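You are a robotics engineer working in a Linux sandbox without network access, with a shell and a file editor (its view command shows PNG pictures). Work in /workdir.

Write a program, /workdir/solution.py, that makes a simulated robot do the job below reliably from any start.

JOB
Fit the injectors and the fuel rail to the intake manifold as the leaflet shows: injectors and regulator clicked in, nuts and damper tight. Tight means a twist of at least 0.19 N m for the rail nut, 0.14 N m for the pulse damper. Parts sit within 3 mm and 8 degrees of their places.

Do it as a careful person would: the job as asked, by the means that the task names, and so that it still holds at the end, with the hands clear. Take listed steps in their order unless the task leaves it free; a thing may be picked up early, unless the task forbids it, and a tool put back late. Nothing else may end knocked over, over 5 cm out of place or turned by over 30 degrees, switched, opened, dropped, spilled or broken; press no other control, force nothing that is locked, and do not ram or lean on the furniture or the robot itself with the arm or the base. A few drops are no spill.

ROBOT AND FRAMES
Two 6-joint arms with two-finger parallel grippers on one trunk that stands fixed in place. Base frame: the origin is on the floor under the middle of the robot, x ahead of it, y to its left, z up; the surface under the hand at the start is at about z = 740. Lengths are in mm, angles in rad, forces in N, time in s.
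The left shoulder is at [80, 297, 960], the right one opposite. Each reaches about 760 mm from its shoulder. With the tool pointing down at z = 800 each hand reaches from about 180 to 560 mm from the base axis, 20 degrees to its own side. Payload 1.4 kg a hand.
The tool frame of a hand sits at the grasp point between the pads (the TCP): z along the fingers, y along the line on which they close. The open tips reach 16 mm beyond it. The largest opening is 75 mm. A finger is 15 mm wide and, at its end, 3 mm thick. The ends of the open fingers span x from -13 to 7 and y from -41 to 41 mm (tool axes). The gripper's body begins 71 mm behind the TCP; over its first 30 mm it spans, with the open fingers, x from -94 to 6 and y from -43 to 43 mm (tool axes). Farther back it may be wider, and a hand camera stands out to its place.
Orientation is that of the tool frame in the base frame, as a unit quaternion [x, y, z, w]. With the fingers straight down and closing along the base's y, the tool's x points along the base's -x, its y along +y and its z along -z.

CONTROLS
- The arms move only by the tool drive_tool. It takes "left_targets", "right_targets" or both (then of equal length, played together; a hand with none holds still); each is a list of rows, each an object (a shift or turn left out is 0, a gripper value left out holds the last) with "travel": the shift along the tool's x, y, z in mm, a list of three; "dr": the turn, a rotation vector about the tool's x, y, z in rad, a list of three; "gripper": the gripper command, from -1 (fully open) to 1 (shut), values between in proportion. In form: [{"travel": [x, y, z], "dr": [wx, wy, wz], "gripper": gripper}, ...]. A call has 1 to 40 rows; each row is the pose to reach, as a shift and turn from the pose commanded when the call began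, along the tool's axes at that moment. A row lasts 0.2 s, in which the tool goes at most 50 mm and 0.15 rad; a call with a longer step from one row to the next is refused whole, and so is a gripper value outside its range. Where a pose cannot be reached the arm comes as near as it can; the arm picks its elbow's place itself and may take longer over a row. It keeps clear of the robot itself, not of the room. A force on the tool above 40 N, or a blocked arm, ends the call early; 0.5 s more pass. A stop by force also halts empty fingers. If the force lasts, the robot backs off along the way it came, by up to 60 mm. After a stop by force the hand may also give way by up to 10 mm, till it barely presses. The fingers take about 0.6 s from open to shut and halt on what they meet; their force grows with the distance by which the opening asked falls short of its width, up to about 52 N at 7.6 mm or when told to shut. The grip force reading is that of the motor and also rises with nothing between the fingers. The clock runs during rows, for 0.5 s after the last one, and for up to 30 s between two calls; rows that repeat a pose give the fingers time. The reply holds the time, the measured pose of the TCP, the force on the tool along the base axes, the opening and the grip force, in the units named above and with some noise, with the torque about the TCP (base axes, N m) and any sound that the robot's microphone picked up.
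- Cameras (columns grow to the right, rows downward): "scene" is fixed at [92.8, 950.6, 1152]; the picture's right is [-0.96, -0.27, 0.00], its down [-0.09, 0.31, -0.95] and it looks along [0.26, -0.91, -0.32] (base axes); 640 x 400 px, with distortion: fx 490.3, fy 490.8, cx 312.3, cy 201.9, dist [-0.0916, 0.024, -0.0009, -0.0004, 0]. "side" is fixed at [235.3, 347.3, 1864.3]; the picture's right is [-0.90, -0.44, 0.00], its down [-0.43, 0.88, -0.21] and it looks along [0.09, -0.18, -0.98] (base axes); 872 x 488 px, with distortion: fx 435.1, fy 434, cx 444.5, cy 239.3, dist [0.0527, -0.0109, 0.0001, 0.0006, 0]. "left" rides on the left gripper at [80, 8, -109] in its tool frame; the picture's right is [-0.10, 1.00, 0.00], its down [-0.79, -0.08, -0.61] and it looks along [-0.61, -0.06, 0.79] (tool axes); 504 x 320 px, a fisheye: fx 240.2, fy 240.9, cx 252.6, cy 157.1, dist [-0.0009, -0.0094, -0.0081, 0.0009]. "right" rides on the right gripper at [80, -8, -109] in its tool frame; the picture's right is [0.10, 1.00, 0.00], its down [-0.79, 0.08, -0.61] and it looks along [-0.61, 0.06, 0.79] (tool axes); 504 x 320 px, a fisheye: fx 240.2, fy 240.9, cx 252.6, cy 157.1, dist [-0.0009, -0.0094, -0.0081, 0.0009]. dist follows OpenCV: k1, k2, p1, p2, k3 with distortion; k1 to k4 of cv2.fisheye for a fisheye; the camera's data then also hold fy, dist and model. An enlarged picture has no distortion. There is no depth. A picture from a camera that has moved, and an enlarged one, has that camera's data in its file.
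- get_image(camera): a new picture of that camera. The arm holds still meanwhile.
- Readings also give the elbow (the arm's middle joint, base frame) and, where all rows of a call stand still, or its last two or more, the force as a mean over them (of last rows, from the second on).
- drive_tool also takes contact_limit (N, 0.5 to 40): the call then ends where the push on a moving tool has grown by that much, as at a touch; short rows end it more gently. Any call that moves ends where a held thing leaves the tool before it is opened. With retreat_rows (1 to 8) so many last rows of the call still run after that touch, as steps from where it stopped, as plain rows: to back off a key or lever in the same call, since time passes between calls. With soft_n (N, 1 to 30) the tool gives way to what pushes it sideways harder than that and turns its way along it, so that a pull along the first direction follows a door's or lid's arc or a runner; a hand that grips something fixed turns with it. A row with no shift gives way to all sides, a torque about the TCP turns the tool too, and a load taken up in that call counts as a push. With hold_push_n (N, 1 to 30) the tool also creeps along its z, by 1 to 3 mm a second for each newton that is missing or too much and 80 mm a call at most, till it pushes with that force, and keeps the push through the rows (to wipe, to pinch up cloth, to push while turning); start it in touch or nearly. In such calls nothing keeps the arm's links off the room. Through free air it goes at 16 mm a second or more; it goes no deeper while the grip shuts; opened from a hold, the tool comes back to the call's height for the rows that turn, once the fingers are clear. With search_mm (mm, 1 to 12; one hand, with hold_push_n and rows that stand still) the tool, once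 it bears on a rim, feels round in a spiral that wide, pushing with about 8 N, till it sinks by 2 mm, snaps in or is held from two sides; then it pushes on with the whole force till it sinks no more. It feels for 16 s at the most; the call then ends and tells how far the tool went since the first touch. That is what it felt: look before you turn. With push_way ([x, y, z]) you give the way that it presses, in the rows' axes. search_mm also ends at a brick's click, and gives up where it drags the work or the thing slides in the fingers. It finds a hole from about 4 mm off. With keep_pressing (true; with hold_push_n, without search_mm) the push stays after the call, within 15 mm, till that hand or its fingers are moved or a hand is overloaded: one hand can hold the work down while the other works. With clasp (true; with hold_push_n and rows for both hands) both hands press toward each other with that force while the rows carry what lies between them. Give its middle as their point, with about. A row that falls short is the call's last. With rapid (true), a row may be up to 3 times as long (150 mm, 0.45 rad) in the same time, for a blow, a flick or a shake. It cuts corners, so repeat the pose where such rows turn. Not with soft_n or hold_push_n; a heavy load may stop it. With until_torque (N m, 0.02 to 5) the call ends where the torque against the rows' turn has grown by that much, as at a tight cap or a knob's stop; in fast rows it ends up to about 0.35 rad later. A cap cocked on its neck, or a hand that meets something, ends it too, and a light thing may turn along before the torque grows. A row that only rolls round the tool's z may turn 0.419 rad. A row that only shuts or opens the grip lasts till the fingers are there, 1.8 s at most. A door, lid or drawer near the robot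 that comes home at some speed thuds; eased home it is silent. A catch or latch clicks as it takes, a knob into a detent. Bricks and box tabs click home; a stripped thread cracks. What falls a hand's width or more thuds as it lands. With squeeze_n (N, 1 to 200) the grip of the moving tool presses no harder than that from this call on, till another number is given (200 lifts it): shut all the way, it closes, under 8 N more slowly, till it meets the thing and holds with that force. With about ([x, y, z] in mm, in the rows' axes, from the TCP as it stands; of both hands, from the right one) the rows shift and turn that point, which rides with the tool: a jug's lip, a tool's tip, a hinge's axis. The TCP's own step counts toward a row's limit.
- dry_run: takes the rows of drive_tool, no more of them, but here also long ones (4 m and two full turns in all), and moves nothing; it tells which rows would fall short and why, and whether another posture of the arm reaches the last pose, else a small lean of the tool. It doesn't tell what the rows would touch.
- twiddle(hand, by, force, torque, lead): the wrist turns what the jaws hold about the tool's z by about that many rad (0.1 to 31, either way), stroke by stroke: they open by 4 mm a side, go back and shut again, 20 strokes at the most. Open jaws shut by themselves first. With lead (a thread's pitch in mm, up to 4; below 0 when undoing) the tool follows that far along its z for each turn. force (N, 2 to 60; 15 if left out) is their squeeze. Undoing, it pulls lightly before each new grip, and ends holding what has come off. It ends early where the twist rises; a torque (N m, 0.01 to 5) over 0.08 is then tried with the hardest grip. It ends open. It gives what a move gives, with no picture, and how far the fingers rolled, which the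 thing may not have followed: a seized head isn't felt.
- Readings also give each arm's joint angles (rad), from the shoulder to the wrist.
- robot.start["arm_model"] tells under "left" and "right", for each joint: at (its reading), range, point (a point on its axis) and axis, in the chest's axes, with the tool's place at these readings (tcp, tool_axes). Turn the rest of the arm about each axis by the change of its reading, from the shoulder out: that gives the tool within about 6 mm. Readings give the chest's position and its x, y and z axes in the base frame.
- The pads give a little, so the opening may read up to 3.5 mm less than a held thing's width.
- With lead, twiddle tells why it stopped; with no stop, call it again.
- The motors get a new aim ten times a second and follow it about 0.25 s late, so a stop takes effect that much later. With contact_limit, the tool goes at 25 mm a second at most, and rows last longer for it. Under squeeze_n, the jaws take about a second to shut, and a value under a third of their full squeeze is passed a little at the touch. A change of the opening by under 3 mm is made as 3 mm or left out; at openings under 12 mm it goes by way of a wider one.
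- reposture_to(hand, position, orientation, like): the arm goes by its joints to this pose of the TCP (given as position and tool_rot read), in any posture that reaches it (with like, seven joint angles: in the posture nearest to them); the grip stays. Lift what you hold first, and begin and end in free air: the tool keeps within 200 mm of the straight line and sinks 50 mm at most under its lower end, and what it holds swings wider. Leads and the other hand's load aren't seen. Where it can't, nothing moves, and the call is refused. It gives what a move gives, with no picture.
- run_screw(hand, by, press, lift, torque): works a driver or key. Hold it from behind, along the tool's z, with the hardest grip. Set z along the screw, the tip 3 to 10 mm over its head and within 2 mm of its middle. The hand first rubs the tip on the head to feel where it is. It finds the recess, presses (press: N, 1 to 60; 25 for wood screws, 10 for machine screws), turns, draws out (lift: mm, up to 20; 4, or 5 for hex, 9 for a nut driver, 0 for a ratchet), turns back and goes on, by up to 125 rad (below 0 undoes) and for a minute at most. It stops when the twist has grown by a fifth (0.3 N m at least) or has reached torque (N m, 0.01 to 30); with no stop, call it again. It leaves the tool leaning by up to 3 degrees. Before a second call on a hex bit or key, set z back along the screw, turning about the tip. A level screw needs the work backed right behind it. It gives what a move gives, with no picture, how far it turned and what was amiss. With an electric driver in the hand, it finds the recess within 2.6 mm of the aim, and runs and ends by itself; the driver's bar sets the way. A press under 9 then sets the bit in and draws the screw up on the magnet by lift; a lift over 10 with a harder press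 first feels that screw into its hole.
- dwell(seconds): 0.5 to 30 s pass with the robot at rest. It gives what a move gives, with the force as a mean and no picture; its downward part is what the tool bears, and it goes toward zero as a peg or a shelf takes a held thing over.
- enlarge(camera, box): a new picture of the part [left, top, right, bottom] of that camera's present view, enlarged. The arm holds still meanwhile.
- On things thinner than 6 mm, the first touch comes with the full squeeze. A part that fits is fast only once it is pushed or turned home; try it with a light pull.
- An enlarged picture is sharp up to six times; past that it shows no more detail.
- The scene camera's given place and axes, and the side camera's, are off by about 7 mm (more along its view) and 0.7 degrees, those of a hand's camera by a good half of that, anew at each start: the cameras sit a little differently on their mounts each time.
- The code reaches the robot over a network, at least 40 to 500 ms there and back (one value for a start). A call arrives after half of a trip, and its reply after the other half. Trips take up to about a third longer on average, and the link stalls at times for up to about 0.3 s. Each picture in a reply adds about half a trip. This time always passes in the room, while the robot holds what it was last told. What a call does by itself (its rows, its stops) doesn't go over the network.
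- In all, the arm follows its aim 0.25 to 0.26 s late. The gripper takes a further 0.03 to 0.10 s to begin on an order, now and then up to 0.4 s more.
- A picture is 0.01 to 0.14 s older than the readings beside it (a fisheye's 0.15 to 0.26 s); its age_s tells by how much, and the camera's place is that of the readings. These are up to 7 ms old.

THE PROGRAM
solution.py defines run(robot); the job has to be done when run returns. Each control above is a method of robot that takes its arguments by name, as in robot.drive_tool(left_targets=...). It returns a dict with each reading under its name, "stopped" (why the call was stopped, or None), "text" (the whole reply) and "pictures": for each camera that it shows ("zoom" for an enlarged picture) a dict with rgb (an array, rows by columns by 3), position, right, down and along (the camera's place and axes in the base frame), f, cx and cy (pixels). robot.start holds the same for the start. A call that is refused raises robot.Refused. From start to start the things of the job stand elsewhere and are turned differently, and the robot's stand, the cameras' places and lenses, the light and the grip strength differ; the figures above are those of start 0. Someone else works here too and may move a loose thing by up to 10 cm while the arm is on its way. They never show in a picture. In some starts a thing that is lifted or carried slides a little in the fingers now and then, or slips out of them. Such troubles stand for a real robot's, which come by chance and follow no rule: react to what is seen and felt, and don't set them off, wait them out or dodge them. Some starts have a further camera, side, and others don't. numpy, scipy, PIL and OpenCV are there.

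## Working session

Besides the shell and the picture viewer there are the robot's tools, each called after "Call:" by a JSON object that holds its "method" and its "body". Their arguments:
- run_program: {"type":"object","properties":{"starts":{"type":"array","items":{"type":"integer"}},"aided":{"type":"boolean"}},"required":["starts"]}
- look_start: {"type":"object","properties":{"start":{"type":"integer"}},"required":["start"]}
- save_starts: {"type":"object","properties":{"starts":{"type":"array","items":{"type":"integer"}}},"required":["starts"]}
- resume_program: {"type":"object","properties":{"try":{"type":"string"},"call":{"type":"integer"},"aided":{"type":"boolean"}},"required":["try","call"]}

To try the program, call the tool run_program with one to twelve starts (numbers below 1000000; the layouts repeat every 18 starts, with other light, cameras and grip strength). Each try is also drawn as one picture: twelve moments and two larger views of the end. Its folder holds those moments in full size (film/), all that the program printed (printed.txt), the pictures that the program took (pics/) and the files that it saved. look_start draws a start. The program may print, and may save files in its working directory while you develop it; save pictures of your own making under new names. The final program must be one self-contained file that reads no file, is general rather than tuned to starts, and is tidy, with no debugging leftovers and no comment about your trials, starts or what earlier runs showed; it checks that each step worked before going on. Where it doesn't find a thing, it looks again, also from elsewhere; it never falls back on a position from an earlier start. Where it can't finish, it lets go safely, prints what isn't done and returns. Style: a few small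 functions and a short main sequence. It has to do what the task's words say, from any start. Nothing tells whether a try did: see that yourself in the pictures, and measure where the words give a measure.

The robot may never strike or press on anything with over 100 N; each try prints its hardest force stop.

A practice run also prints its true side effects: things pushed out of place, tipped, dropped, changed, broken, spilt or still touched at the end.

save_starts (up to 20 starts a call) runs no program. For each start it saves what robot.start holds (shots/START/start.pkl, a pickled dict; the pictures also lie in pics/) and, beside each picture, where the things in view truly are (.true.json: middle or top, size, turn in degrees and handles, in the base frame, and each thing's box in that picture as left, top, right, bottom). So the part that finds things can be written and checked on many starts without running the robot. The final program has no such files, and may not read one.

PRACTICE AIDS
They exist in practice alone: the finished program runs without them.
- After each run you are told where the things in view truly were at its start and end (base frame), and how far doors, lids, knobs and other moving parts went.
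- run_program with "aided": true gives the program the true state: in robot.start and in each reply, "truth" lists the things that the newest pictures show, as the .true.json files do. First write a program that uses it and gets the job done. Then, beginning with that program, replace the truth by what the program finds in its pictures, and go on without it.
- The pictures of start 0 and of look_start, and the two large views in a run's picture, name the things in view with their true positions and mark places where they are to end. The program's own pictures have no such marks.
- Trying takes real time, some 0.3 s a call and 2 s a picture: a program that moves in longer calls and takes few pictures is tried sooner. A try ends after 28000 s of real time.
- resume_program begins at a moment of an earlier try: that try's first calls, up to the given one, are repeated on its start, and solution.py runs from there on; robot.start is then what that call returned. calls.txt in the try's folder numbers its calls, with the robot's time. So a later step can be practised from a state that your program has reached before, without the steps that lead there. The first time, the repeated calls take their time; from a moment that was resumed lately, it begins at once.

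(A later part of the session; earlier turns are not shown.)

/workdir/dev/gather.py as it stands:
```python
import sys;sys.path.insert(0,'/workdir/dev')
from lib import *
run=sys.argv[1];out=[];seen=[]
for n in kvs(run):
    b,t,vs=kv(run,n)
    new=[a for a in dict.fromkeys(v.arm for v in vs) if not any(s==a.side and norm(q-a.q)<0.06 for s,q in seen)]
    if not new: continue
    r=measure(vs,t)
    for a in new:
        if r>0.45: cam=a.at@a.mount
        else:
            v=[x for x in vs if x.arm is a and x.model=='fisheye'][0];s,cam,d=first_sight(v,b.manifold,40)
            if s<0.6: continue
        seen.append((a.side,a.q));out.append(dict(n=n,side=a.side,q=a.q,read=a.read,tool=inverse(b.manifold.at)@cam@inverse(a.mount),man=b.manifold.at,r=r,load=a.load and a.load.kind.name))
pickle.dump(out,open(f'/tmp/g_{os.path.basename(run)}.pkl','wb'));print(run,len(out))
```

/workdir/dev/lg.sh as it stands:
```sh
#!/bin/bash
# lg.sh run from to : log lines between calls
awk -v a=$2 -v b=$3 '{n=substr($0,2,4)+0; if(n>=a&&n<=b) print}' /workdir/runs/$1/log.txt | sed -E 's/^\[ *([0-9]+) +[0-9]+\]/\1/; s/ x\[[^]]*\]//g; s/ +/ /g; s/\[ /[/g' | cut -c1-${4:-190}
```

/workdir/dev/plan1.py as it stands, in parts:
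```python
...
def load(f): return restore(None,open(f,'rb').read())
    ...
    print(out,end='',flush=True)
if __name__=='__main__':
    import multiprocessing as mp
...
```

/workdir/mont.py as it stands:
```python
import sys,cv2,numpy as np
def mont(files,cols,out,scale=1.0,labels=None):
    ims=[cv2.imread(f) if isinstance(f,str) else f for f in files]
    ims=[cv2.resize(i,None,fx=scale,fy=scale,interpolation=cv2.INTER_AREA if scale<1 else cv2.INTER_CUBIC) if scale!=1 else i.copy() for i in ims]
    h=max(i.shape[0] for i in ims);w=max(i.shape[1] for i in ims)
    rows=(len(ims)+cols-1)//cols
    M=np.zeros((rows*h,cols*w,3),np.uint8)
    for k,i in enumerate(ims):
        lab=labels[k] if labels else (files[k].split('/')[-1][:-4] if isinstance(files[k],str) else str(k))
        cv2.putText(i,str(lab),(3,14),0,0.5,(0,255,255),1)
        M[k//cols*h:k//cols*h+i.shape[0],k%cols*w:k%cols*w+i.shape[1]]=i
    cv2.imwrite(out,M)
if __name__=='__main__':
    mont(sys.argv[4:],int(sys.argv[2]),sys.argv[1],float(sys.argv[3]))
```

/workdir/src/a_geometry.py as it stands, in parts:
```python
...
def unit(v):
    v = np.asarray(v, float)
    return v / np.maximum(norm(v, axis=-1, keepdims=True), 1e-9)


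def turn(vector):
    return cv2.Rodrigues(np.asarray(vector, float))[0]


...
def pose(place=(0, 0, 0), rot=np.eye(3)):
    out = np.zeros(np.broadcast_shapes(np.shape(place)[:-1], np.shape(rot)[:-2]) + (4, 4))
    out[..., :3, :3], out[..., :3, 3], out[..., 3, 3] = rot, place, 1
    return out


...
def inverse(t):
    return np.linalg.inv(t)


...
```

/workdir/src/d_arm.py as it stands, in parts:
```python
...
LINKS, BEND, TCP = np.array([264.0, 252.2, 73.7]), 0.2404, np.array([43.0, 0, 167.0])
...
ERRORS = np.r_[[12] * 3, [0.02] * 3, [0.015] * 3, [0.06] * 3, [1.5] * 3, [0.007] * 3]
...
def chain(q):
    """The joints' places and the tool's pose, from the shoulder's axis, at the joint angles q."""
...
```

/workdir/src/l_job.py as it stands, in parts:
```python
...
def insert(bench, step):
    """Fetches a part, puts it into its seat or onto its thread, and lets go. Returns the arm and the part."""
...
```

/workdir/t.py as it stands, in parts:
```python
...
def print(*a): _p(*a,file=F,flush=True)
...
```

View /tmp/a.png

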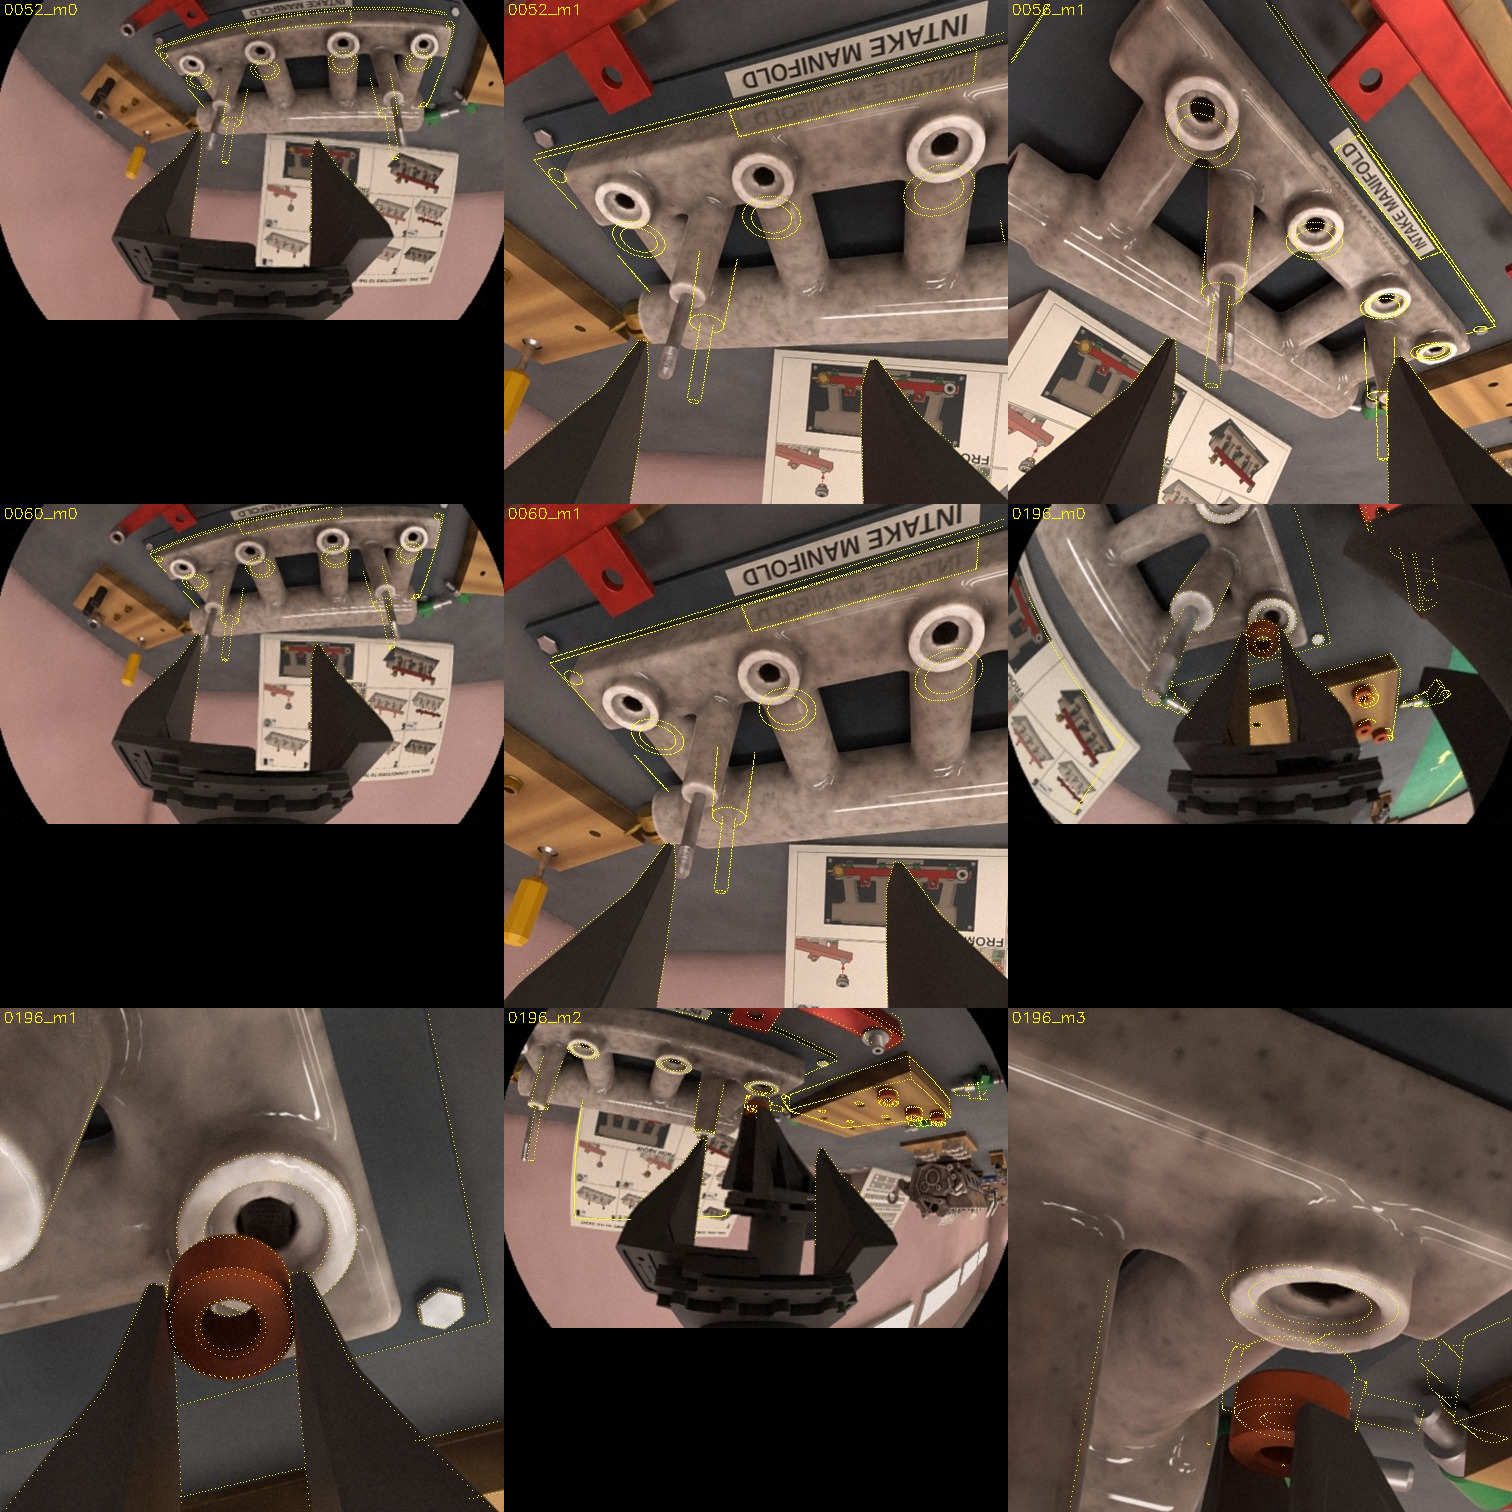

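```bash
cd /workdir; sed -n 75,138p src/c_view.py; sed -n 44,56p runs/048_start50/calls.txt; ls runs/048_start50/pics | head -60 | tr '\n' ' '
```

```text
        self.paint = np.repeat([PAINTS.get(solid.colour, 0 * X) for solid in shape], [len(part[0]) for part in parts], 0)[index]
        self.scale = view.focal[0] / norm(self.points - self.eye, axis=1)
        self.place(local)

    def holds_for(self, local):
        return angle(inverse(local)[:3, 3] - self.shape.middle, self.eye - self.shape.middle) < 0.03

    def place(self, local):
        self.origin = self.view.pixels(apply(local, self.points))
        self.along = unit(self.view.pixels(apply(local, self.points + 0.1 * self.tangents)) - self.origin)
        self.normal = self.along[:, ::-1] * [1, -1]

    def moved(self, local):
        return ((self.view.pixels(apply(local, self.points)) - self.origin) * self.normal).sum(-1)

    def search(self, span):
        """For each point, the picture's edges within a span: their offsets and strengths, and how sharply to aim."""
        if not len(self.points):
            return np.zeros((0, 4)), np.zeros((0, 4)), np.zeros(0)
        span = np.clip(span * np.median(self.scale), 3, 60)
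        steps = np.arange(-int(span) - 2, int(span) + 3)
        line = self.origin[:, None] + steps[None, :, None] * self.normal[:, None]
        profile = sum(sample(self.view.smooth, line + k * self.along[:, None]) for k in (-1.5, 0, 1.5)) / 3
        slope = norm(profile[:, 2:] - profile[:, :-2], axis=-1) * self.view.inside(line[:, 1:-1], 1)
        before, here, after = slope[:, :-2], slope[:, 1:-1], slope[:, 2:]
        tinge = ndimage.maximum_filter1d(((profile - self.view.arm.grey) * self.paint[:, None]).sum(-1), 7)[:, 2:-2]
        painted = np.where(self.paint.any(1)[:, None], np.clip(tinge / 0.2 - 0.5, 0.05, 1), 1)
        peaks = np.where((here > before) & (here >= after), here * painted, 0)
        exact = steps[2:-2] + 0.5 * (before - after) / np.minimum(before - 2 * here + after, -1e-6)
        best = np.argsort(-peaks, axis=1)[:, :4]
        peaks = np.take_along_axis(peaks, best, 1)
        strength = peaks ** 2 / (peaks ** 2 + 0.15 ** 2) * np.sqrt(peaks / (peaks[:, :1] + 1e-6))
        return np.take_along_axis(exact, best, 1) * (peaks > 0), strength, np.full(len(peaks), max(span / 5.5, 0.75))


def fit(place, spread, spans, start=None):
    """Adjusts numbers, which are zero give or take their spread, till shapes lie on the pictures' edges.

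    place(numbers) lists (view, shape, its pose in the camera's frame, what may hide it). Edges are sought
    within each of the spans in turn. Returns the numbers, their covariance and the outlines, each with
    the sureness of its points.
    """
    spread, eye = np.asarray(spread, float), np.eye(len(spread))
    x, outlines = np.zeros(len(spread)) if start is None else start / spread, itertools.repeat(None)
    for span in spans:
        items = place(x * spread)
        outlines = [old if old and old.holds_for(item[2]) else Outline(*item) for old, item in zip(outlines, items)]
        for outline, item in zip(outlines, items):
            outline.place(item[2])
        offset, strength, sharp = (np.concatenate(column) for column in zip(*[o.search(span) for o in outlines]))
        varied = np.array([[item[2] for item in place((x + e) * spread)] for e in eye * 1e-3])
        slope = np.hstack([outline.moved(varied[:, i]) for i, outline in enumerate(outlines)]).T * 1e3
        play, move = 0.2 * np.concatenate([outline.scale for outline in outlines]), np.zeros(len(x))
        for width in np.geomspace(2.6, 1, 10)[:, None] * sharp:
            gap = offset - (slope @ move)[:, None]
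            share = strength * np.exp(-0.5 * (gap / width[:, None]) ** 2)
            sure = share.sum(1) / (share.sum(1) + 0.15)
            weight = 0.5 * sure / (width ** 2 + play ** 2)
            stiffness = slope.T @ (slope * weight[:, None]) + eye
            move += np.linalg.solve(stiffness, slope.T @ (weight * (share * gap).sum(1) / (share.sum(1) + 1e-9)) - x - move)
        x = x + move
    for outline, part in zip(outlines, np.split(sure, np.cumsum([len(outline.points) for outline in outlines]))):
        outline.sure = part
    return x * spread, np.linalg.inv(stiffness) * np.outer(spread, spread), outlines
44 61.8 s get_image
45 64.7 s drive_tool
46 67.5 s drive_tool
47 68.8 s dwell
48 69.1 s get_image
49 73.5 s drive_tool
50 74.7 s dwell
51 75.0 s get_image
52 75.4 s enlarge
53 79.7 s drive_tool
54 80.9 s dwell
55 81.2 s get_image
56 81.6 s enlarge
000_left.json 000_left.png 000_right.json 000_right.png 000_scene.json 000_scene.png 000_side.json 000_side.png 004_zoom.json 004_zoom.png 008_zoom.json 008_zoom.png 013_zoom.json 013_zoom.png 016_zoom.json 016_zoom.png 020_left.json 020_left.png 024_left.json 024_left.png 025_zoom.json 025_zoom.png 029_left.json 029_left.png 030_zoom.json 030_zoom.png 034_left.json 034_left.png 035_zoom.json 035_zoom.png 039_left.json 039_left.png 042_left.json 042_left.png 046_left.json 046_left.png 049_left.json 049_left.png 053_left.json 053_left.png 058_right.json 058_right.png 062_right.json 062_right.png 063_zoom.json 063_zoom.png 067_right.json 067_right.png 068_zoom.json 068_zoom.png 072_right.json 072_right.png 073_zoom.json 073_zoom.png 077_right.json 077_right.png 081_right.json 081_right.png 084_right.json 084_right.png 
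```

```bash
cd /workdir; export OMP_NUM_THREADS=1; (python3 dev/gather.py runs/043_start20; python3 dev/gather.py runs/043_start21; python3 dev/gather.py runs/043_start22) & (python3 dev/gather.py runs/043_start23;python3 dev/gather.py runs/043_start26;python3 dev/gather.py runs/043_start28); wait
cat > dev/emod.py <<'E'
import sys;sys.path.insert(0,'/workdir/dev')
from lib import *
from scipy.optimize import least_squares
MM={0: [425, 0], 1: [525, -100], 2: [575, 50], 3: [425, -100], 4: [475, -50], 5: [425, 0], 6: [475, -50], 7: [475, 50], 8: [475, -100], 9: [475, -50], 10: [525, -100], 11: [425, 100], 12: [475, 100], 13: [525, -50], 14: [475, 0], 15: [475, -50]}
def jac(q):
    T=chain(q)[1];cols=[]
    for e in np.eye(6)*1e-5:
        U=chain(q+e)[1];cols.append(np.c_[U[:,:3,3]-T[:,:3,3],Rotation.from_matrix(U[:,:3,:3]@np.swapaxes(T[:,:3,:3],1,2)).as_rotvec()]/1e-5)
    return np.stack(cols,-1)
def data():
    for f in sorted(glob.glob('/tmp/g_*.pkl')):
        s=int(f.split('start')[1][:-4]);G=pickle.load(open(f,'rb'))
        for side in ('left','right'):
            g=[x for x in G if x['side']==side and (x['r']>0.56 or x['r']<0.4)]
            if len(g)<14 or s==50: continue
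            sh=pose([60,300*(1 if side=='left' else -1),960])
            yield s,side,np.array([x['q'] for x in g]),inverse(sh)@pose([*MM[s%18],740])@np.array([x['tool'] for x in g])
def nud(T,e): return T@pose(e[:3],turn(e[3:]))
def res(P,T): return np.c_[P[:,:3,3]-T[:,:3,3],200*Rotation.from_matrix(P[:,:3,:3]@np.swapaxes(T[:,:3,:3],1,2)).as_rotvec()]
def m0(x,q,J): return nud(nud(np.eye(4),x[:6])@chain(q+x[6:12])[1],x[12:18])
def m1(x,q,J,lam=0.0):
    W=np.array([1,1,1,200,200,200.]);A=J*W[:,None]
    dq=(np.swapaxes(A,1,2)@np.linalg.solve(A@np.swapaxes(A,1,2)+lam**2*np.eye(6),(x[:6]*W)[None,:,None].repeat(len(q),0)))[...,0]
    return nud(chain(q+x[6:12]+dq)[1],x[12:18])
def solve(m,q,T,prior=ERRORS*2,**k):
    J=jac(q);r=least_squares(lambda x:np.r_[res(m(x*prior,q,J,**k),T).ravel(),x],np.zeros(len(prior)),loss='soft_l1',f_scale=2)
    return r.x*prior,res(m(r.x*prior,q,J,**k),T)
if __name__=='__main__':
    for s,side,q,T in data():
        x,r=solve(m0,q,T);o=f'{s} {side[0]} n{len(q)} minq3 {q[:,2].min():.2f} M0 {np.sqrt((r[:,:3]**2).sum(1).mean()):.2f}'
        for lam in (0,10,25):
            y,r=solve(m1,q,T,lam=lam);o+=f' L{lam} {np.sqrt((r[:,:3]**2).sum(1).mean()):.2f}'
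        print(o,x[:3].round(),np.degrees(x[3:12]).round(1))
E
python3 dev/emod.py
```

```text
runs/043_start23 46
runs/043_start20 103
runs/043_start26 79
runs/043_start21 80
runs/043_start28 74
runs/043_start22 54
20 l n32 minq3 0.56 M0 1.22 L0 1.40 L10 1.38 L25 1.33 [-7. -0. -0.] [ 0.2 -0.6  0.2  0.1  0.7  0.2 -1.8  0.9  1.9]
20 r n50 minq3 0.56 M0 1.90 L0 1.89 L10 1.90 L25 1.91 [ 9. -1. -1.] [ 0.  -1.   0.2  0.1  1.7 -0.8  2.9  0.5 -2.1]
21 l n36 minq3 0.60 M0 1.70 L0 2.17 L10 2.13 L25 2.08 [-18.   1.  -3.] [ 0.6 -0.6  0.6  0.3  0.5 -0.6 -3.3  1.6 -3. ]
21 r n42 minq3 0.57 M0 1.64 L0 1.74 L10 1.74 L25 1.74 [ 1.  3. -2.] [-0.2 -0.6  0.3  0.2  0.6 -0.1  0.8  1.5 -1. ]
22 l n23 minq3 0.68 M0 1.87 L0 2.43 L10 2.43 L25 2.45 [ 9.  2. -3.] [ 0.3 -0.9  0.3  0.2  0.7  0.4  1.7  2.2  4.2]
22 r n20 minq3 0.83 M0 1.77 L0 1.73 L10 1.73 L25 1.84 [-24.  -1.  -2.] [-0.1 -0.8  0.2  0.1  0.6 -0.6 -5.1  0.4 -1.6]
23 l n24 minq3 0.83 M0 1.36 L0 1.83 L10 1.83 L25 1.83 [17.  5. -2.] [ 0.7 -0.2  0.3  0.2  0.3  0.3  3.9  1.8 -1.3]
23 r n22 minq3 0.79 M0 2.48 L0 2.81 L10 2.82 L25 2.84 [15. -2. -2.] [-0.8 -0.4 -0.1 -0.1  0.8 -0.4  3.9 -1.8 -0.8]
26 l n35 minq3 0.55 M0 1.52 L0 1.59 L10 1.59 L25 1.59 [ 1. -2. -2.] [ 0.  -0.5 -0.3 -0.1  0.8 -0.   0.9 -2.5 -2. ]
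26 r n44 minq3 0.84 M0 1.34 L0 1.43 L10 1.43 L25 1.43 [-2. -2. -2.] [-0.2 -0.3 -0.3 -0.2  0.8 -0.6  0.1 -1.9 -0.8]
28 l n29 minq3 0.86 M0 1.40 L0 1.93 L10 1.93 L25 1.92 [-4. -1.  0.] [ 0.7 -0.6  0.1  0.1  0.6 -0.2 -0.1  0.1  0. ]
28 r n40 minq3 0.65 M0 2.02 L0 2.05 L10 2.05 L25 2.05 [10.  2. -5.] [-0.2 -1.  -0.2 -0.1  1.3 -0.4  3.  -0.5 -1.8]
38 l n44 minq3 0.64 M0 1.67 L0 1.64 L10 1.64 L25 1.76 [-8. -1. -1.] [ 0.2 -0.3  0.2  0.1  0.4 -0.1 -1.6  0.9  2.1]
38 r n44 minq3 0.54 M0 2.04 L0 2.13 L10 2.13 L25 2.15 [11.  1. -6.] [-0.2 -0.3  0.2  0.1  0.2 -0.4  3.5  0.5 -2. ]
41 l n32 minq3 0.65 M0 1.19 L0 1.86 L10 1.86 L25 1.86 [16.  7. -4.] [ 0.6 -0.6  0.2  0.1  0.5  0.3  4.   1.7 -1.5]
41 r n33 minq3 0.79 M0 2.68 L0 2.97 L10 2.97 L25 2.98 [15. -3. -4.] [-0.7 -0.5 -0.2 -0.1  0.8 -0.6  4.1 -1.8 -0.9]
48 l n41 minq3 0.72 M0 1.63 L0 1.41 L10 1.43 L25 1.64 [-16.   2.   0.] [ 0.  -0.5  0.1  0.   0.3  0.3 -4.2  0.  -1.6]
48 r n36 minq3 0.65 M0 1.72 L0 2.01 L10 2.01 L25 2.01 [ 3. -5. -3.] [-0.8 -0.5 -0.5 -0.3  0.4 -0.2  1.4 -3.   1.6]
49 l n29 minq3 0.60 M0 4.27 L0 4.18 L10 4.18 L25 4.22 [ 8. -3. -2.] [ 0.2 -0.7 -0.2 -0.1  0.5  0.3  1.9 -2.   0.8]
49 r n24 minq3 0.35 M0 4.73 L0 4.46 L10 2.01 L25 6.71 [-32.  -6.   1.] [-0.3 -0.3  0.   0.   0.8 -1.6 -5.1 -0.2  2.4]
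51 l n28 minq3 0.51 M0 1.64 L0 2.09 L10 1.97 L25 1.97 [-16.  -4.  -3.] [ 0.1 -0.8 -0.2 -0.1  0.8 -0.3 -3.1 -1.6  4.8]
51 r n30 minq3 0.81 M0 1.75 L0 1.68 L10 1.69 L25 1.80 [-16.  -2.  -3.] [-0.3 -0.3 -0.3 -0.2  0.4 -1.2 -2.8 -2.3 -3.5]
```

```bash
cd /workdir; cat > /tmp/t.py <<'E'
import sys;sys.path.insert(0,'/workdir/dev')
from emod import *
def m2(x,q,J,lam=10):
    return nud(np.eye(4),x[18:24])@m1(x,q,J,lam)
P2=np.r_[ERRORS*2,[1.5]*3,[.02]*3];P2[3:6]=1e-5
for s,side,q,T in data():
    hi=q[:,2]>1.0
    x,_=solve(m0,q[hi],T[hi]);r=res(m0(x,q,None),T)
    w=chain(q)[0][:,2]-0;u=unit(w)
    rad=-(r[:,:3]*u).sum(1);D=-(u@x[:3])
    lo=np.argsort(q[:,2])[:4]
    pred=-258*(D/(258*np.sin((q[:,2]-BEND)/2)))**2/4
    y,r2=solve(m2,q,T,P2);x0,r0=solve(m0,q,T)
    print(s,side[0],f'{np.sqrt((r0[:,:3]**2).sum(1).mean()):.2f} {np.sqrt((r2[:,:3]**2).sum(1).mean()):.2f}',f'D {D[lo].mean():.0f}',' | '.join(f'{q[i,2]:.2f} obs {rad[i]:.1f} pred {pred[i]:.1f}' for i in lo))
E
OMP_NUM_THREADS=1 python3 /tmp/t.py
```

```text
20 l 1.22 1.24 D 8 0.56 obs 1.7 pred -2.4 | 0.77 obs 1.0 pred -1.0 | 0.87 obs 0.8 pred -0.7 | 0.88 obs 0.8 pred -0.7
20 r 1.90 1.91 D -6 0.56 obs -2.3 pred -1.3 | 0.60 obs -2.0 pred -1.0 | 0.61 obs 1.9 pred -0.5 | 0.67 obs 0.6 pred -1.3
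21 l 1.70 1.71 D 12 0.60 obs -1.4 pred -4.7 | 0.70 obs -0.6 pred -3.1 | 0.72 obs -0.2 pred -2.6 | 0.77 obs -0.4 pred -2.1
21 r 1.64 1.63 D -2 0.57 obs -0.4 pred -0.1 | 0.59 obs 0.1 pred -0.1 | 0.67 obs 0.9 pred -0.1 | 0.74 obs 0.4 pred -0.1
22 l 1.87 1.87 D -4 0.68 obs 0.4 pred -0.3 | 0.81 obs -0.0 pred -0.2 | 0.87 obs 0.2 pred -0.2 | 0.92 obs -0.6 pred -0.1
22 r 1.77 1.65 D 19 0.83 obs -2.9 pred -4.1 | 0.87 obs -2.3 pred -3.5 | 0.98 obs -0.4 pred -3.5 | 0.98 obs 0.7 pred -2.3
23 l 1.36 1.36 D -7 0.83 obs -0.3 pred -0.6 | 1.03 obs -0.5 pred -0.5 | 1.05 obs 0.8 pred -0.4 | 1.07 obs 0.9 pred -0.1
23 r 2.48 2.49 D -7 0.79 obs -0.4 pred -0.7 | 0.89 obs -0.2 pred -0.5 | 0.93 obs -1.5 pred -0.5 | 0.94 obs -0.4 pred -0.4
26 l 1.52 1.52 D -2 0.55 obs -1.1 pred -0.1 | 0.63 obs 0.4 pred -0.1 | 0.64 obs -0.8 pred -0.1 | 0.70 obs -1.0 pred -0.1
26 r 1.34 1.34 D 2 0.84 obs -0.9 pred -0.1 | 0.85 obs -1.5 pred -0.1 | 0.86 obs 0.0 pred -0.1 | 0.89 obs -0.5 pred -0.1
28 l 1.40 1.40 D 2 0.86 obs 0.8 pred -0.0 | 0.87 obs 1.0 pred -0.0 | 0.92 obs 1.1 pred -0.0 | 0.93 obs 0.6 pred -0.0
28 r 2.02 2.01 D -9 0.65 obs -2.0 pred -1.8 | 0.81 obs -0.4 pred -0.9 | 0.83 obs 0.6 pred -0.9 | 0.83 obs 2.2 pred -0.9
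38 l 1.67 1.67 D 5 0.64 obs 0.6 pred -0.6 | 0.69 obs -1.3 pred -0.5 | 0.77 obs -1.6 pred -0.4 | 0.78 obs -0.7 pred -0.3
38 r 2.04 1.95 D -8 0.54 obs 0.8 pred -1.4 | 0.55 obs -4.3 pred -3.1 | 0.61 obs -1.7 pred -2.3 | 0.66 obs -2.6 pred -1.0
41 l 1.19 1.15 D -4 0.65 obs -2.0 pred -0.3 | 0.76 obs -1.7 pred -0.2 | 0.91 obs -2.4 pred -0.1 | 0.92 obs -0.6 pred -0.1
41 r 2.68 2.66 D -8 0.79 obs -0.7 pred -0.6 | 0.85 obs -1.5 pred -1.1 | 0.88 obs -0.8 pred -0.4 | 0.89 obs -1.0 pred -0.4
48 l 1.63 1.43 D 15 0.72 obs -2.5 pred -4.0 | 0.72 obs -3.0 pred -4.0 | 0.84 obs -2.6 pred -2.7 | 1.01 obs -0.5 pred -1.6
48 r 1.72 1.70 D 2 0.65 obs 1.0 pred -0.0 | 0.80 obs -0.8 pred -0.0 | 0.80 obs -0.1 pred -0.1 | 0.83 obs 1.1 pred -0.0
49 l 4.27 4.26 D -8 0.60 obs -0.9 pred -1.6 | 0.62 obs -0.2 pred -1.6 | 0.66 obs -0.2 pred -1.3 | 0.68 obs -0.7 pred -1.2
49 r 4.73 1.89 D 27 0.35 obs -23.6 pred -243.9 | 0.59 obs -10.6 pred -23.4 | 0.67 obs -5.9 pred -17.3 | 0.74 obs -5.3 pred -11.3
51 l 1.64 1.64 D 11 0.51 obs 0.6 pred -5.8 | 0.53 obs -0.2 pred -8.8 | 0.54 obs -1.4 pred -6.2 | 0.59 obs -0.5 pred -1.6
51 r 1.75 1.69 D 14 0.81 obs -2.4 pred -2.1 | 0.87 obs -2.1 pred -2.2 | 0.90 obs -2.4 pred -1.7 | 0.90 obs 0.5 pred -2.1
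```

```bash
cd /workdir; dev/lg.sh 048_start38 2013 2400 170 | grep -v swing | awk 'NR<=14 || NR>=32' | head -60; dev/lg.sh 048_start38 1585 1605 170
```

```text
2013 measure 0.59 1.8s r[-0.5 1.5 0.2] l[-1.3 4.4 0.4] [0. -159.7 139.1] z[0.01 -0. 1. ]
2013 seated True true [575.0, -117.0, 902.0] -88.0 0
2013 FITTED regulator 2678s cpu 264s mem 327M
2014 grip right damper h20 t0.00 [-54.8 -370.2 24.8] z[0.01 0.01 1. ]
2018 look right damper 0.68 moved [0.8 -1. 3.7] [-54. -371.2 28.5] z[0.01 0.01 1. ]
2024 look right damper 0.70 moved [0. 0.2 -0.4] [-53.9 -370.9 28.1] z[0.01 0. 1. ]
2027 gripped r F [-0.1 0.5 -0.3] gap 30.2 [-53.3 -370.4 47.6]
2030 hold right 0.70 [-0. -0.8 -0. -0.1 -0. -0.1] gap 30.2
2030 SET_DOWN right [-150. -66. 0.] z[0. 0. 1.]
2040 measure 0.64 1.5s r[-0. 1. 0.2] l[-1.8 -0.8 1.6] hold[0. 0.1 0.3 -0.2 -0.2 0.1] [-151.1 -65.3 10.2] z[-0.01 -0. 1. ]
2047 measure 0.64 1.2s r[-0.1 1.1 -0.1] l[0.2 0. -0.2] hold[-0. -0. -0. -0.1 0. -0. ] [-149.5 -64.4 2.8] z[-0. 0. 1.]
2050 push4 r F [-3.8 -2.6 6.8] gap 30.2 load [-150. -64.8 -0.7] z[0. 0.01 1. ]
2056 grip left damper h20 t0.45 [-149.4 -65.3 -0. ] z[0. 0.01 1. ]
2060 look left damper 0.66 moved [-1.4 1.3 0.7] [-150.6 -64.1 0.7] z[-0.01 0.01 1. ]
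2206 measure 0.61 1.1s l[-0.4 -1. -0. ] r[0.2 0.3 -0.4] hold[-0. -0. -0. 0. 0.1 0. ] [0.1 161. 151.5] z[-0. 0. 1.]
2215 measure 0.60 1.4s l[-0. -0.3 -0.4] r[-0.3 -0.5 0.4] hold[0. 0.1 -0. 0.2 -0.1 -0.1] [-0. 161.4 150.4] z[0. 0. 1.]
2217 push4 l F [2.6 -1.4 7.6] gap 30.7 load [-0.9 160.5 140.5] z[-0. 0.01 1. ]
2219 push-3 l F [-3.8 -0.2 -6.1] gap 30.7 load [-1. 161.7 142.2] z[0.01 -0.01 1. ]
2219 thread True true [576.0, 210.0, 900.0] 120.0 0
2223 strokes left 0.22 ('t0.45', array([-6.02, -7.07]))
2223 strokes right -1.42 ('t1.35', array([-4.97, -6.02]))
2228 measure 0.65 0.5s l[-0.5 2.4 -0.6] [-0.1 161.2 143.3] z[-0.03 0.01 1. ]
2291 measure 0.67 0.5s l[0.8 -1.2 -0. ] [-0. 160.9 140.5] z[-0.03 0.01 1. ]
2314 !! drive_tool stopped in row 11 (left hand): the torque grew by the amount asked; the commanded pose is now the measured one {} ['stopped in row 11 (left hand): the 
2324 tighten 0.27 0.34 0.30 0.27 30.2 true [576.0, 210.0, 896.0] -174.0 0
2333 measure 0.62 1.1s l[-0.5 -2.5 -0.4] r[-1. -0.7 0.6] [-0.1 159.3 140.4] z[-0.01 0.01 1. ]
2333 seated False true [576.0, 210.0, 896.0] -174.0 0
2333 TROUBLE the damper does not sit in its place <fit_part <carry_out <work
2339 recovered None
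2339 strokes left 0.25 ('t0.45', array([-6.02, -7.07]))
2339 strokes right -1.40 ('t1.35', array([-4.97, -6.02]))
2345 measure 0.66 0.5s l[0.4 0.6 -0.5] [0.1 159.4 140.1] z[-0.03 0.01 1. ]
2348 !! drive_tool stopped in row 2 (left hand): the torque grew by the amount asked; the commanded pose is now the measured one {} ['stopped in row 2 (left hand): the to
2358 tighten 0.4 0.33 0.70 0.4 30.1 true [576.0, 210.0, 896.0] 180.0 0
2367 measure 0.64 1.2s l[1. -0.1 -1. ] r[0.3 -2.2 -1.3] [0.8 159.7 139.9] z[-0.02 0. 1. ]
2367 seated False true [576.0, 210.0, 896.0] -180.0 0
2367 TROUBLE the damper does not sit in its place <fit_part <carry_out <work
2373 recovered None
2373 strokes left 0.25 ('t0.45', array([-6.02, -7.07]))
2373 strokes right -1.42 ('t1.35', array([-4.97, -6.02]))
2379 measure 0.64 0.5s l[-0.6 -0. 0.7] [0.7 159.9 139.6] z[-0.03 0.01 1. ]
2382 !! drive_tool stopped in row 2 (left hand): the torque grew by the amount asked; the commanded pose is now the measured one {} ['stopped in row 2 (left hand): the to
2385 tighten 0.44 0.33 0.70 0.44 30.7 true [576.0, 210.0, 896.0] 180.0 0
2394 measure 0.65 1.0s l[0.9 -0.1 -0. ] r[-0.5 -2.4 -0. ] [0.9 159.6 140.2] z[-0.02 0. 1. ]
2394 seated False true [576.0, 210.0, 896.0] -180.0 0
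2394 TROUBLE the damper does not sit in its place <fit_part <carry_out <work
2400 recovered None
2400 strokes left 0.25 ('t0.45', array([-6.02, -7.07]))
2400 strokes right -1.42 ('t1.35', array([-4.97, -6.02]))
1586 gripped r F [3.7 0.2 0.2] gap 12.0 [-22.1 -276.7 37.5]
1589 hold right 0.73 [-0.7 1. 0.4 1.8 0.9 -0.2] gap 12.0
1589 SET_DOWN right [-150. -66. 0.] z[0. 0. 1.]
1591 FORCE r F [0. 2.7 19.9] gap 12.0 load [-147.4 -66.4 23.4] z[-0.02 0.02 1. ]
1598 measure 0.66 1.1s r[1.6 5.1 4. ] l[1.2 0.7 2. ] hold[-0.2 0.8 0.5 5. 4.2 -1.4] [-143.7 -61.9 28.4] z[0.04 -0.08 1. ]
1599 FORCE r F [-5.4 5. 29.4] gap 12.0 load [-146.5 -66. 18.5] z[-0.03 0.02 1. ]
1599 TROUBLE the right arm was stopped on its way <follow <follow_ <slide <line_up <set_down <fetch <insert <fit_part <carry_out <work
1604 recovered None
1604 SET_DOWN right [-150. -66. 0.] z[0. 0. 1.]
```

```bash
cd /workdir; dev/lg.sh 048_start41 1580 1630 170; dev/lg.sh 048_start41 1735 2252 150 | grep -v "^.* measure" | head -70; grep -n "inspect regulator" runs/048_start41/log.txt | cut -c1-150
```

```text
1585 measure 0.65 1.4s l[2. -2.8 -0.2] r[-2.4 -1.6 2.2] [26.7 87.9 137.5] z[-0. -0. 1.]
1585 seated True true [451.0, 88.0, 883.0] -95.0 0
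1585 FITTED nut 2072s cpu 227s mem 326M
1586 grip right regulator h23 t1.80 [4.5 -424. 22.2] z[-0.12 0.97 -0.22]
1591 look right regulator 0.32 moved [11.5 -17.7 -25.1] [16.5 -441.4 -2.8] z[-0.15 0.96 -0.25]
1591 TROUBLE there is no room to grip the regulator so <grip <pick_up <fetch <insert <fit_part <carry_out <work
1595 recovered None
1595 SHOVE [414.57 -427. 732.98] 82.18035941866322 [-6.87 44.47 -0. ] True
1599 look right regulator 0.37 moved [0. 0. 0.] [16.5 -441.4 -2.8] z[-0.15 0.96 -0.25]
1602 push3 r F [2. -0.6 4.6] gap 0.0 [13. -425. 6.8]
1604 TROUBLE the regulator has been shifted <shove <fetch <insert <fit_part <carry_out <work
1608 recovered None
1608 LOOK_FOR regulator [407.7 -382.53 732.98]
1619 inspect regulator [398. -375. 757.] 0.70 [-14. -402. 21.9] z[0.16 0.96 -0.23]
1619 grip right regulator h23 t1.80 [-14. -402. 23.5] z[0.16 0.96 -0.23]
1624 look right regulator 0.72 moved [0.5 -0.6 -0.7] [-13.6 -402.4 23.2] z[0.16 0.95 -0.26]
1627 look right regulator 0.70 moved [0.2 -0.5 -0. ] [-13.4 -402.9 23.4] z[0.16 0.95 -0.27]
1629 gripped r F [-0.6 0.6 0.7] gap 34.7 [-9.1 -381.9 17.4]
1735 seated True true [425.0, -167.0, 902.0] -89.0 0
1735 FITTED regulator 2296s cpu 312s mem 326M
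1736 grip right damper h20 t0.75 [-64.9 -341.1 29.1] z[0.02 -0.01 1. ]
1740 look right damper 0.69 moved [6.3 16.1 -2.5] [-58.4 -325.3 26.7] z[0.01 0.01 1. ]
1743 look right damper 0.71 moved [-0.3 1.8 0.4] [-58.7 -323.4 27.1] z[0. 0.01 1. ]
1747 gripped r F [-1.1 1.2 3.5] gap 30.2 [-58.2 -323. 46.5]
1750 hold right 0.67 [0.1 0.3 -0.2 -0.4 -0.4 0. ] gap 30.2
1751 TROUBLE the right arm was stopped on its way <follow <follow_ <move <line_up <enter <insert <fit_part <carry_out <work
1755 recovered None
1755 LOOK_FOR damper [357.1 -323.13 970.8 ]
1766 inspect damper [445. -385. 767.] 0.22 [78.8 -412.8 15.4] z[-0.82 -0.57 -0.01]
1777 inspect damper [427. -364. 793.] 0.24 [27.1 -322.7 37.1] z[0.03 -1. -0.05]
1791 TROUBLE the right arm falls short <follow <follow_ <move <go_and_see <close_view <inspect <search <look_for <carry_out <work
1795 recovered None
1795 LOOK_FOR damper None
1815 inspect damper [344. -343. 794.] 0.10 [-51.3 -348.2 25.8] z[-0. -0.01 1. ]
1816 inspect damper [435. -250. 793.] 0.09 [20.8 -262.9 39.9] z[0.26 0.96 0. ]
1834 inspect damper [344. -343. 794.] 0.11 [-52.1 -347.9 27.6] z[0. -0. 1.]
1835 inspect damper [435. -250. 793.] 0.07 [35.8 -254.3 24.9] z[0. 0. 1.]
1845 inspect damper [460. -183. 772.] 0.36 [5.3 -180.7 21.5] z[1. 0.03 -0. ]
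1849 inspect damper [523. -523. 767.] 0.17 [163.3 -517.9 16.4] z[-0.39 -0.92 0. ]
1852 inspect damper [742. -505. 767.] 0.07 [331.4 -506.6 30.1] z[-0.01 -0.01 -1. ]
1855 inspect damper [648. -318. 767.] 0.21 [274.6 -332.7 14.6] z[-0.93 0.38 -0. ]
1856 TROUBLE the right arm was stopped on its way <follow <follow_ <move <go_and_see <close_view <inspect <search <look_for <carry_out <work
1860 recovered None
1860 LOOK_FOR damper None
1880 inspect damper [344. -343. 794.] 0.12 [-51.8 -348.8 24.9] z[0. 0.01 1. ]
1881 inspect damper [435. -250. 793.] 0.06 [30.8 -254.1 25.9] z[-0. -0. 1.]
1899 inspect damper [344. -343. 794.] 0.11 [-50.5 -349.4 24.9] z[-0.01 -0. 1. ]
1900 inspect damper [435. -250. 793.] 0.06 [34. -253.8 24.7] z[0. -0. 1.]
1910 inspect damper [468. -168. 772.] 0.34 [63.8 -167.3 21.8] z[0.82 0.58 0. ]
1914 inspect damper [328. -451. 767.] 0.10 [-68.5 -457.2 -0.1] z[0.01 -0. 1. ]
1917 inspect damper [657. -435. 767.] 0.15 [243.9 -403.1 15.5] z[-0.08 -1. 0.01]
1926 inspect damper [632. -307. 767.] 0.27 [187. -278.9 18.1] z[0.96 -0.29 -0.02]
1929 inspect damper [521. -446. 767.] 0.12 [148.3 -458.2 14.8] z[-0.94 0.35 -0. ]
1932 inspect damper [506. -546. 767.] 0.17 [119.6 -551.6 13.9] z[-1. -0.06 -0. ]
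1952 inspect damper [344. -343. 794.] 0.25 [-60.7 -324.1 44.4] z[0.21 -0.98 -0. ]
1953 inspect damper [435. -250. 793.] 0.06 [34.5 -253.3 24.7] z[0.01 -0.01 1. ]
1971 inspect damper [344. -343. 794.] 0.12 [-52.1 -348.6 28.3] z[0. -0.01 1. ]
1972 inspect damper [435. -250. 793.] 0.05 [26.8 -245.5 26. ] z[0. -0. 1.]
1975 inspect damper [481. -531. 767.] 0.20 [122.7 -568.6 15.4] z[-0.37 0.93 -0. ]
1976 inspect damper [560. -486. 767.] 0.15 [179.2 -496.3 16.6] z[0.45 -0.89 0. ]
1979 inspect damper [742. -477. 767.] 0.16 [314.8 -501.7 16. ] z[0.6 0.8 0. ]
1982 inspect damper [753. -351. 767.] 0.24 [356.5 -312.6 15.5] z[-0.3 -0.95 -0. ]
1985 inspect damper [653. -472. 767.] 0.15 [236. -496.1 16.4] z[0.61 0.79 -0. ]
1986 inspect damper [675. -507. 767.] 0.08 [243.8 -489.2 15.4] z[0.09 -1. 0. ]
1991 TROUBLE the left arm falls short <follow <follow_ <move <go_and_see <view_from_above <sweep <look_for <carry_out <work
1995 recovered None
1995 LOOK_FOR damper None
2014 inspect damper [344. -343. 794.] 0.25 [-60.5 -323.7 41.9] z[0.24 -0.97 -0.01]
2015 inspect damper [435. -250. 793.] 0.06 [33. -254.1 27. ] z[0. -0. 1.]
2022 inspect damper [468. 157. 772.] 0.24 [76.6 124.8 19.2] z[-0.21 0.98 0. ]
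2042 inspect damper [344. -343. 794.] 0.10 [-74.3 -331.9 41.7] z[0.78 -0.63 -0.01]
2043 inspect damper [435. -250. 793.] 0.07 [39.9 -254.1 24.4] z[-0. 0. 1.]
2046 inspect damper [341. -462. 767.] 0.05 [-55.2 -468.3 -0.4] z[0. 0. 1.]
2049 inspect damper [517. -513. 767.] 0.15 [82.2 -550.7 14.5] z[0.99 0.13 0.01]
2052 inspect damper [746. -498. 767.] 0.07 [340.3 -498.8 28.3] z[0. 0. -1.]
2055 inspect damper [673. -455. 767.] 0.16 [258.7 -482.2 14.9] z[0.23 0.97 -0.01]
2065 inspect damper [436. -187. 772.] 0.32 [64.8 -130.3 19.6] z[0.15 -0.99 -0.03]
2085 inspect damper [344. -343. 794.] 0.23 [-59. -324.3 43.4] z[0.22 -0.98 -0. ]
2086 inspect damper [435. -250. 793.] 0.05 [35.7 -253.7 24.5] z[0.01 -0.01 1. ]
2090 inspect damper [369. 81. 772.] 0.22 [-49.8 142.6 14.8] z[-0.01 -1. -0. ]
2109 inspect damper [344. -343. 794.] 0.13 [-52.9 -348.3 27.9] z[0. -0.01 1. ]
2110 inspect damper [435. -250. 793.] 0.08 [39.5 -254.9 25.3] z[0. 0. 1.]
2113 inspect damper [757. -507. 767.] 0.13 [323.8 -536.3 15.9] z[0.48 0.88 0. ]
2116 inspect damper [719. -352. 767.] 0.12 [297. -365.5 15.4] z[0.48 0.88 0. ]
2119 inspect damper [437. -385. 767.] 0.25 [37.2 -341. 15.3] z[0.01 -1. -0.01]
2122 inspect damper [554. -548. 767.] 0.19 [164.1 -551.5 15.3] z[-1. 0. -0.]
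2125 inspect damper [482. -542. 767.] 0.17 [72.1 -571.4 17. ] z[-0.34 0.94 -0. ]
2126 inspect damper [564. -463. 767.] 0.05 [167.1 -491.1 15.9] z[-0.4 0.92 -0. ]
18:[  97   140] inspect regulator [ 418. -413.  757.] 0.54 [   4.5 -424.    19.4] z[-0.12  0.97 -0.22] x[-0.99 -0.11  0.07]
347:[1619  1554] inspect regulator [ 398. -375.  757.] 0.70 [ -14.  -402.    21.9] z[ 0.16  0.96 -0.23] x[-0.91  0.05 -0.4 ]
```

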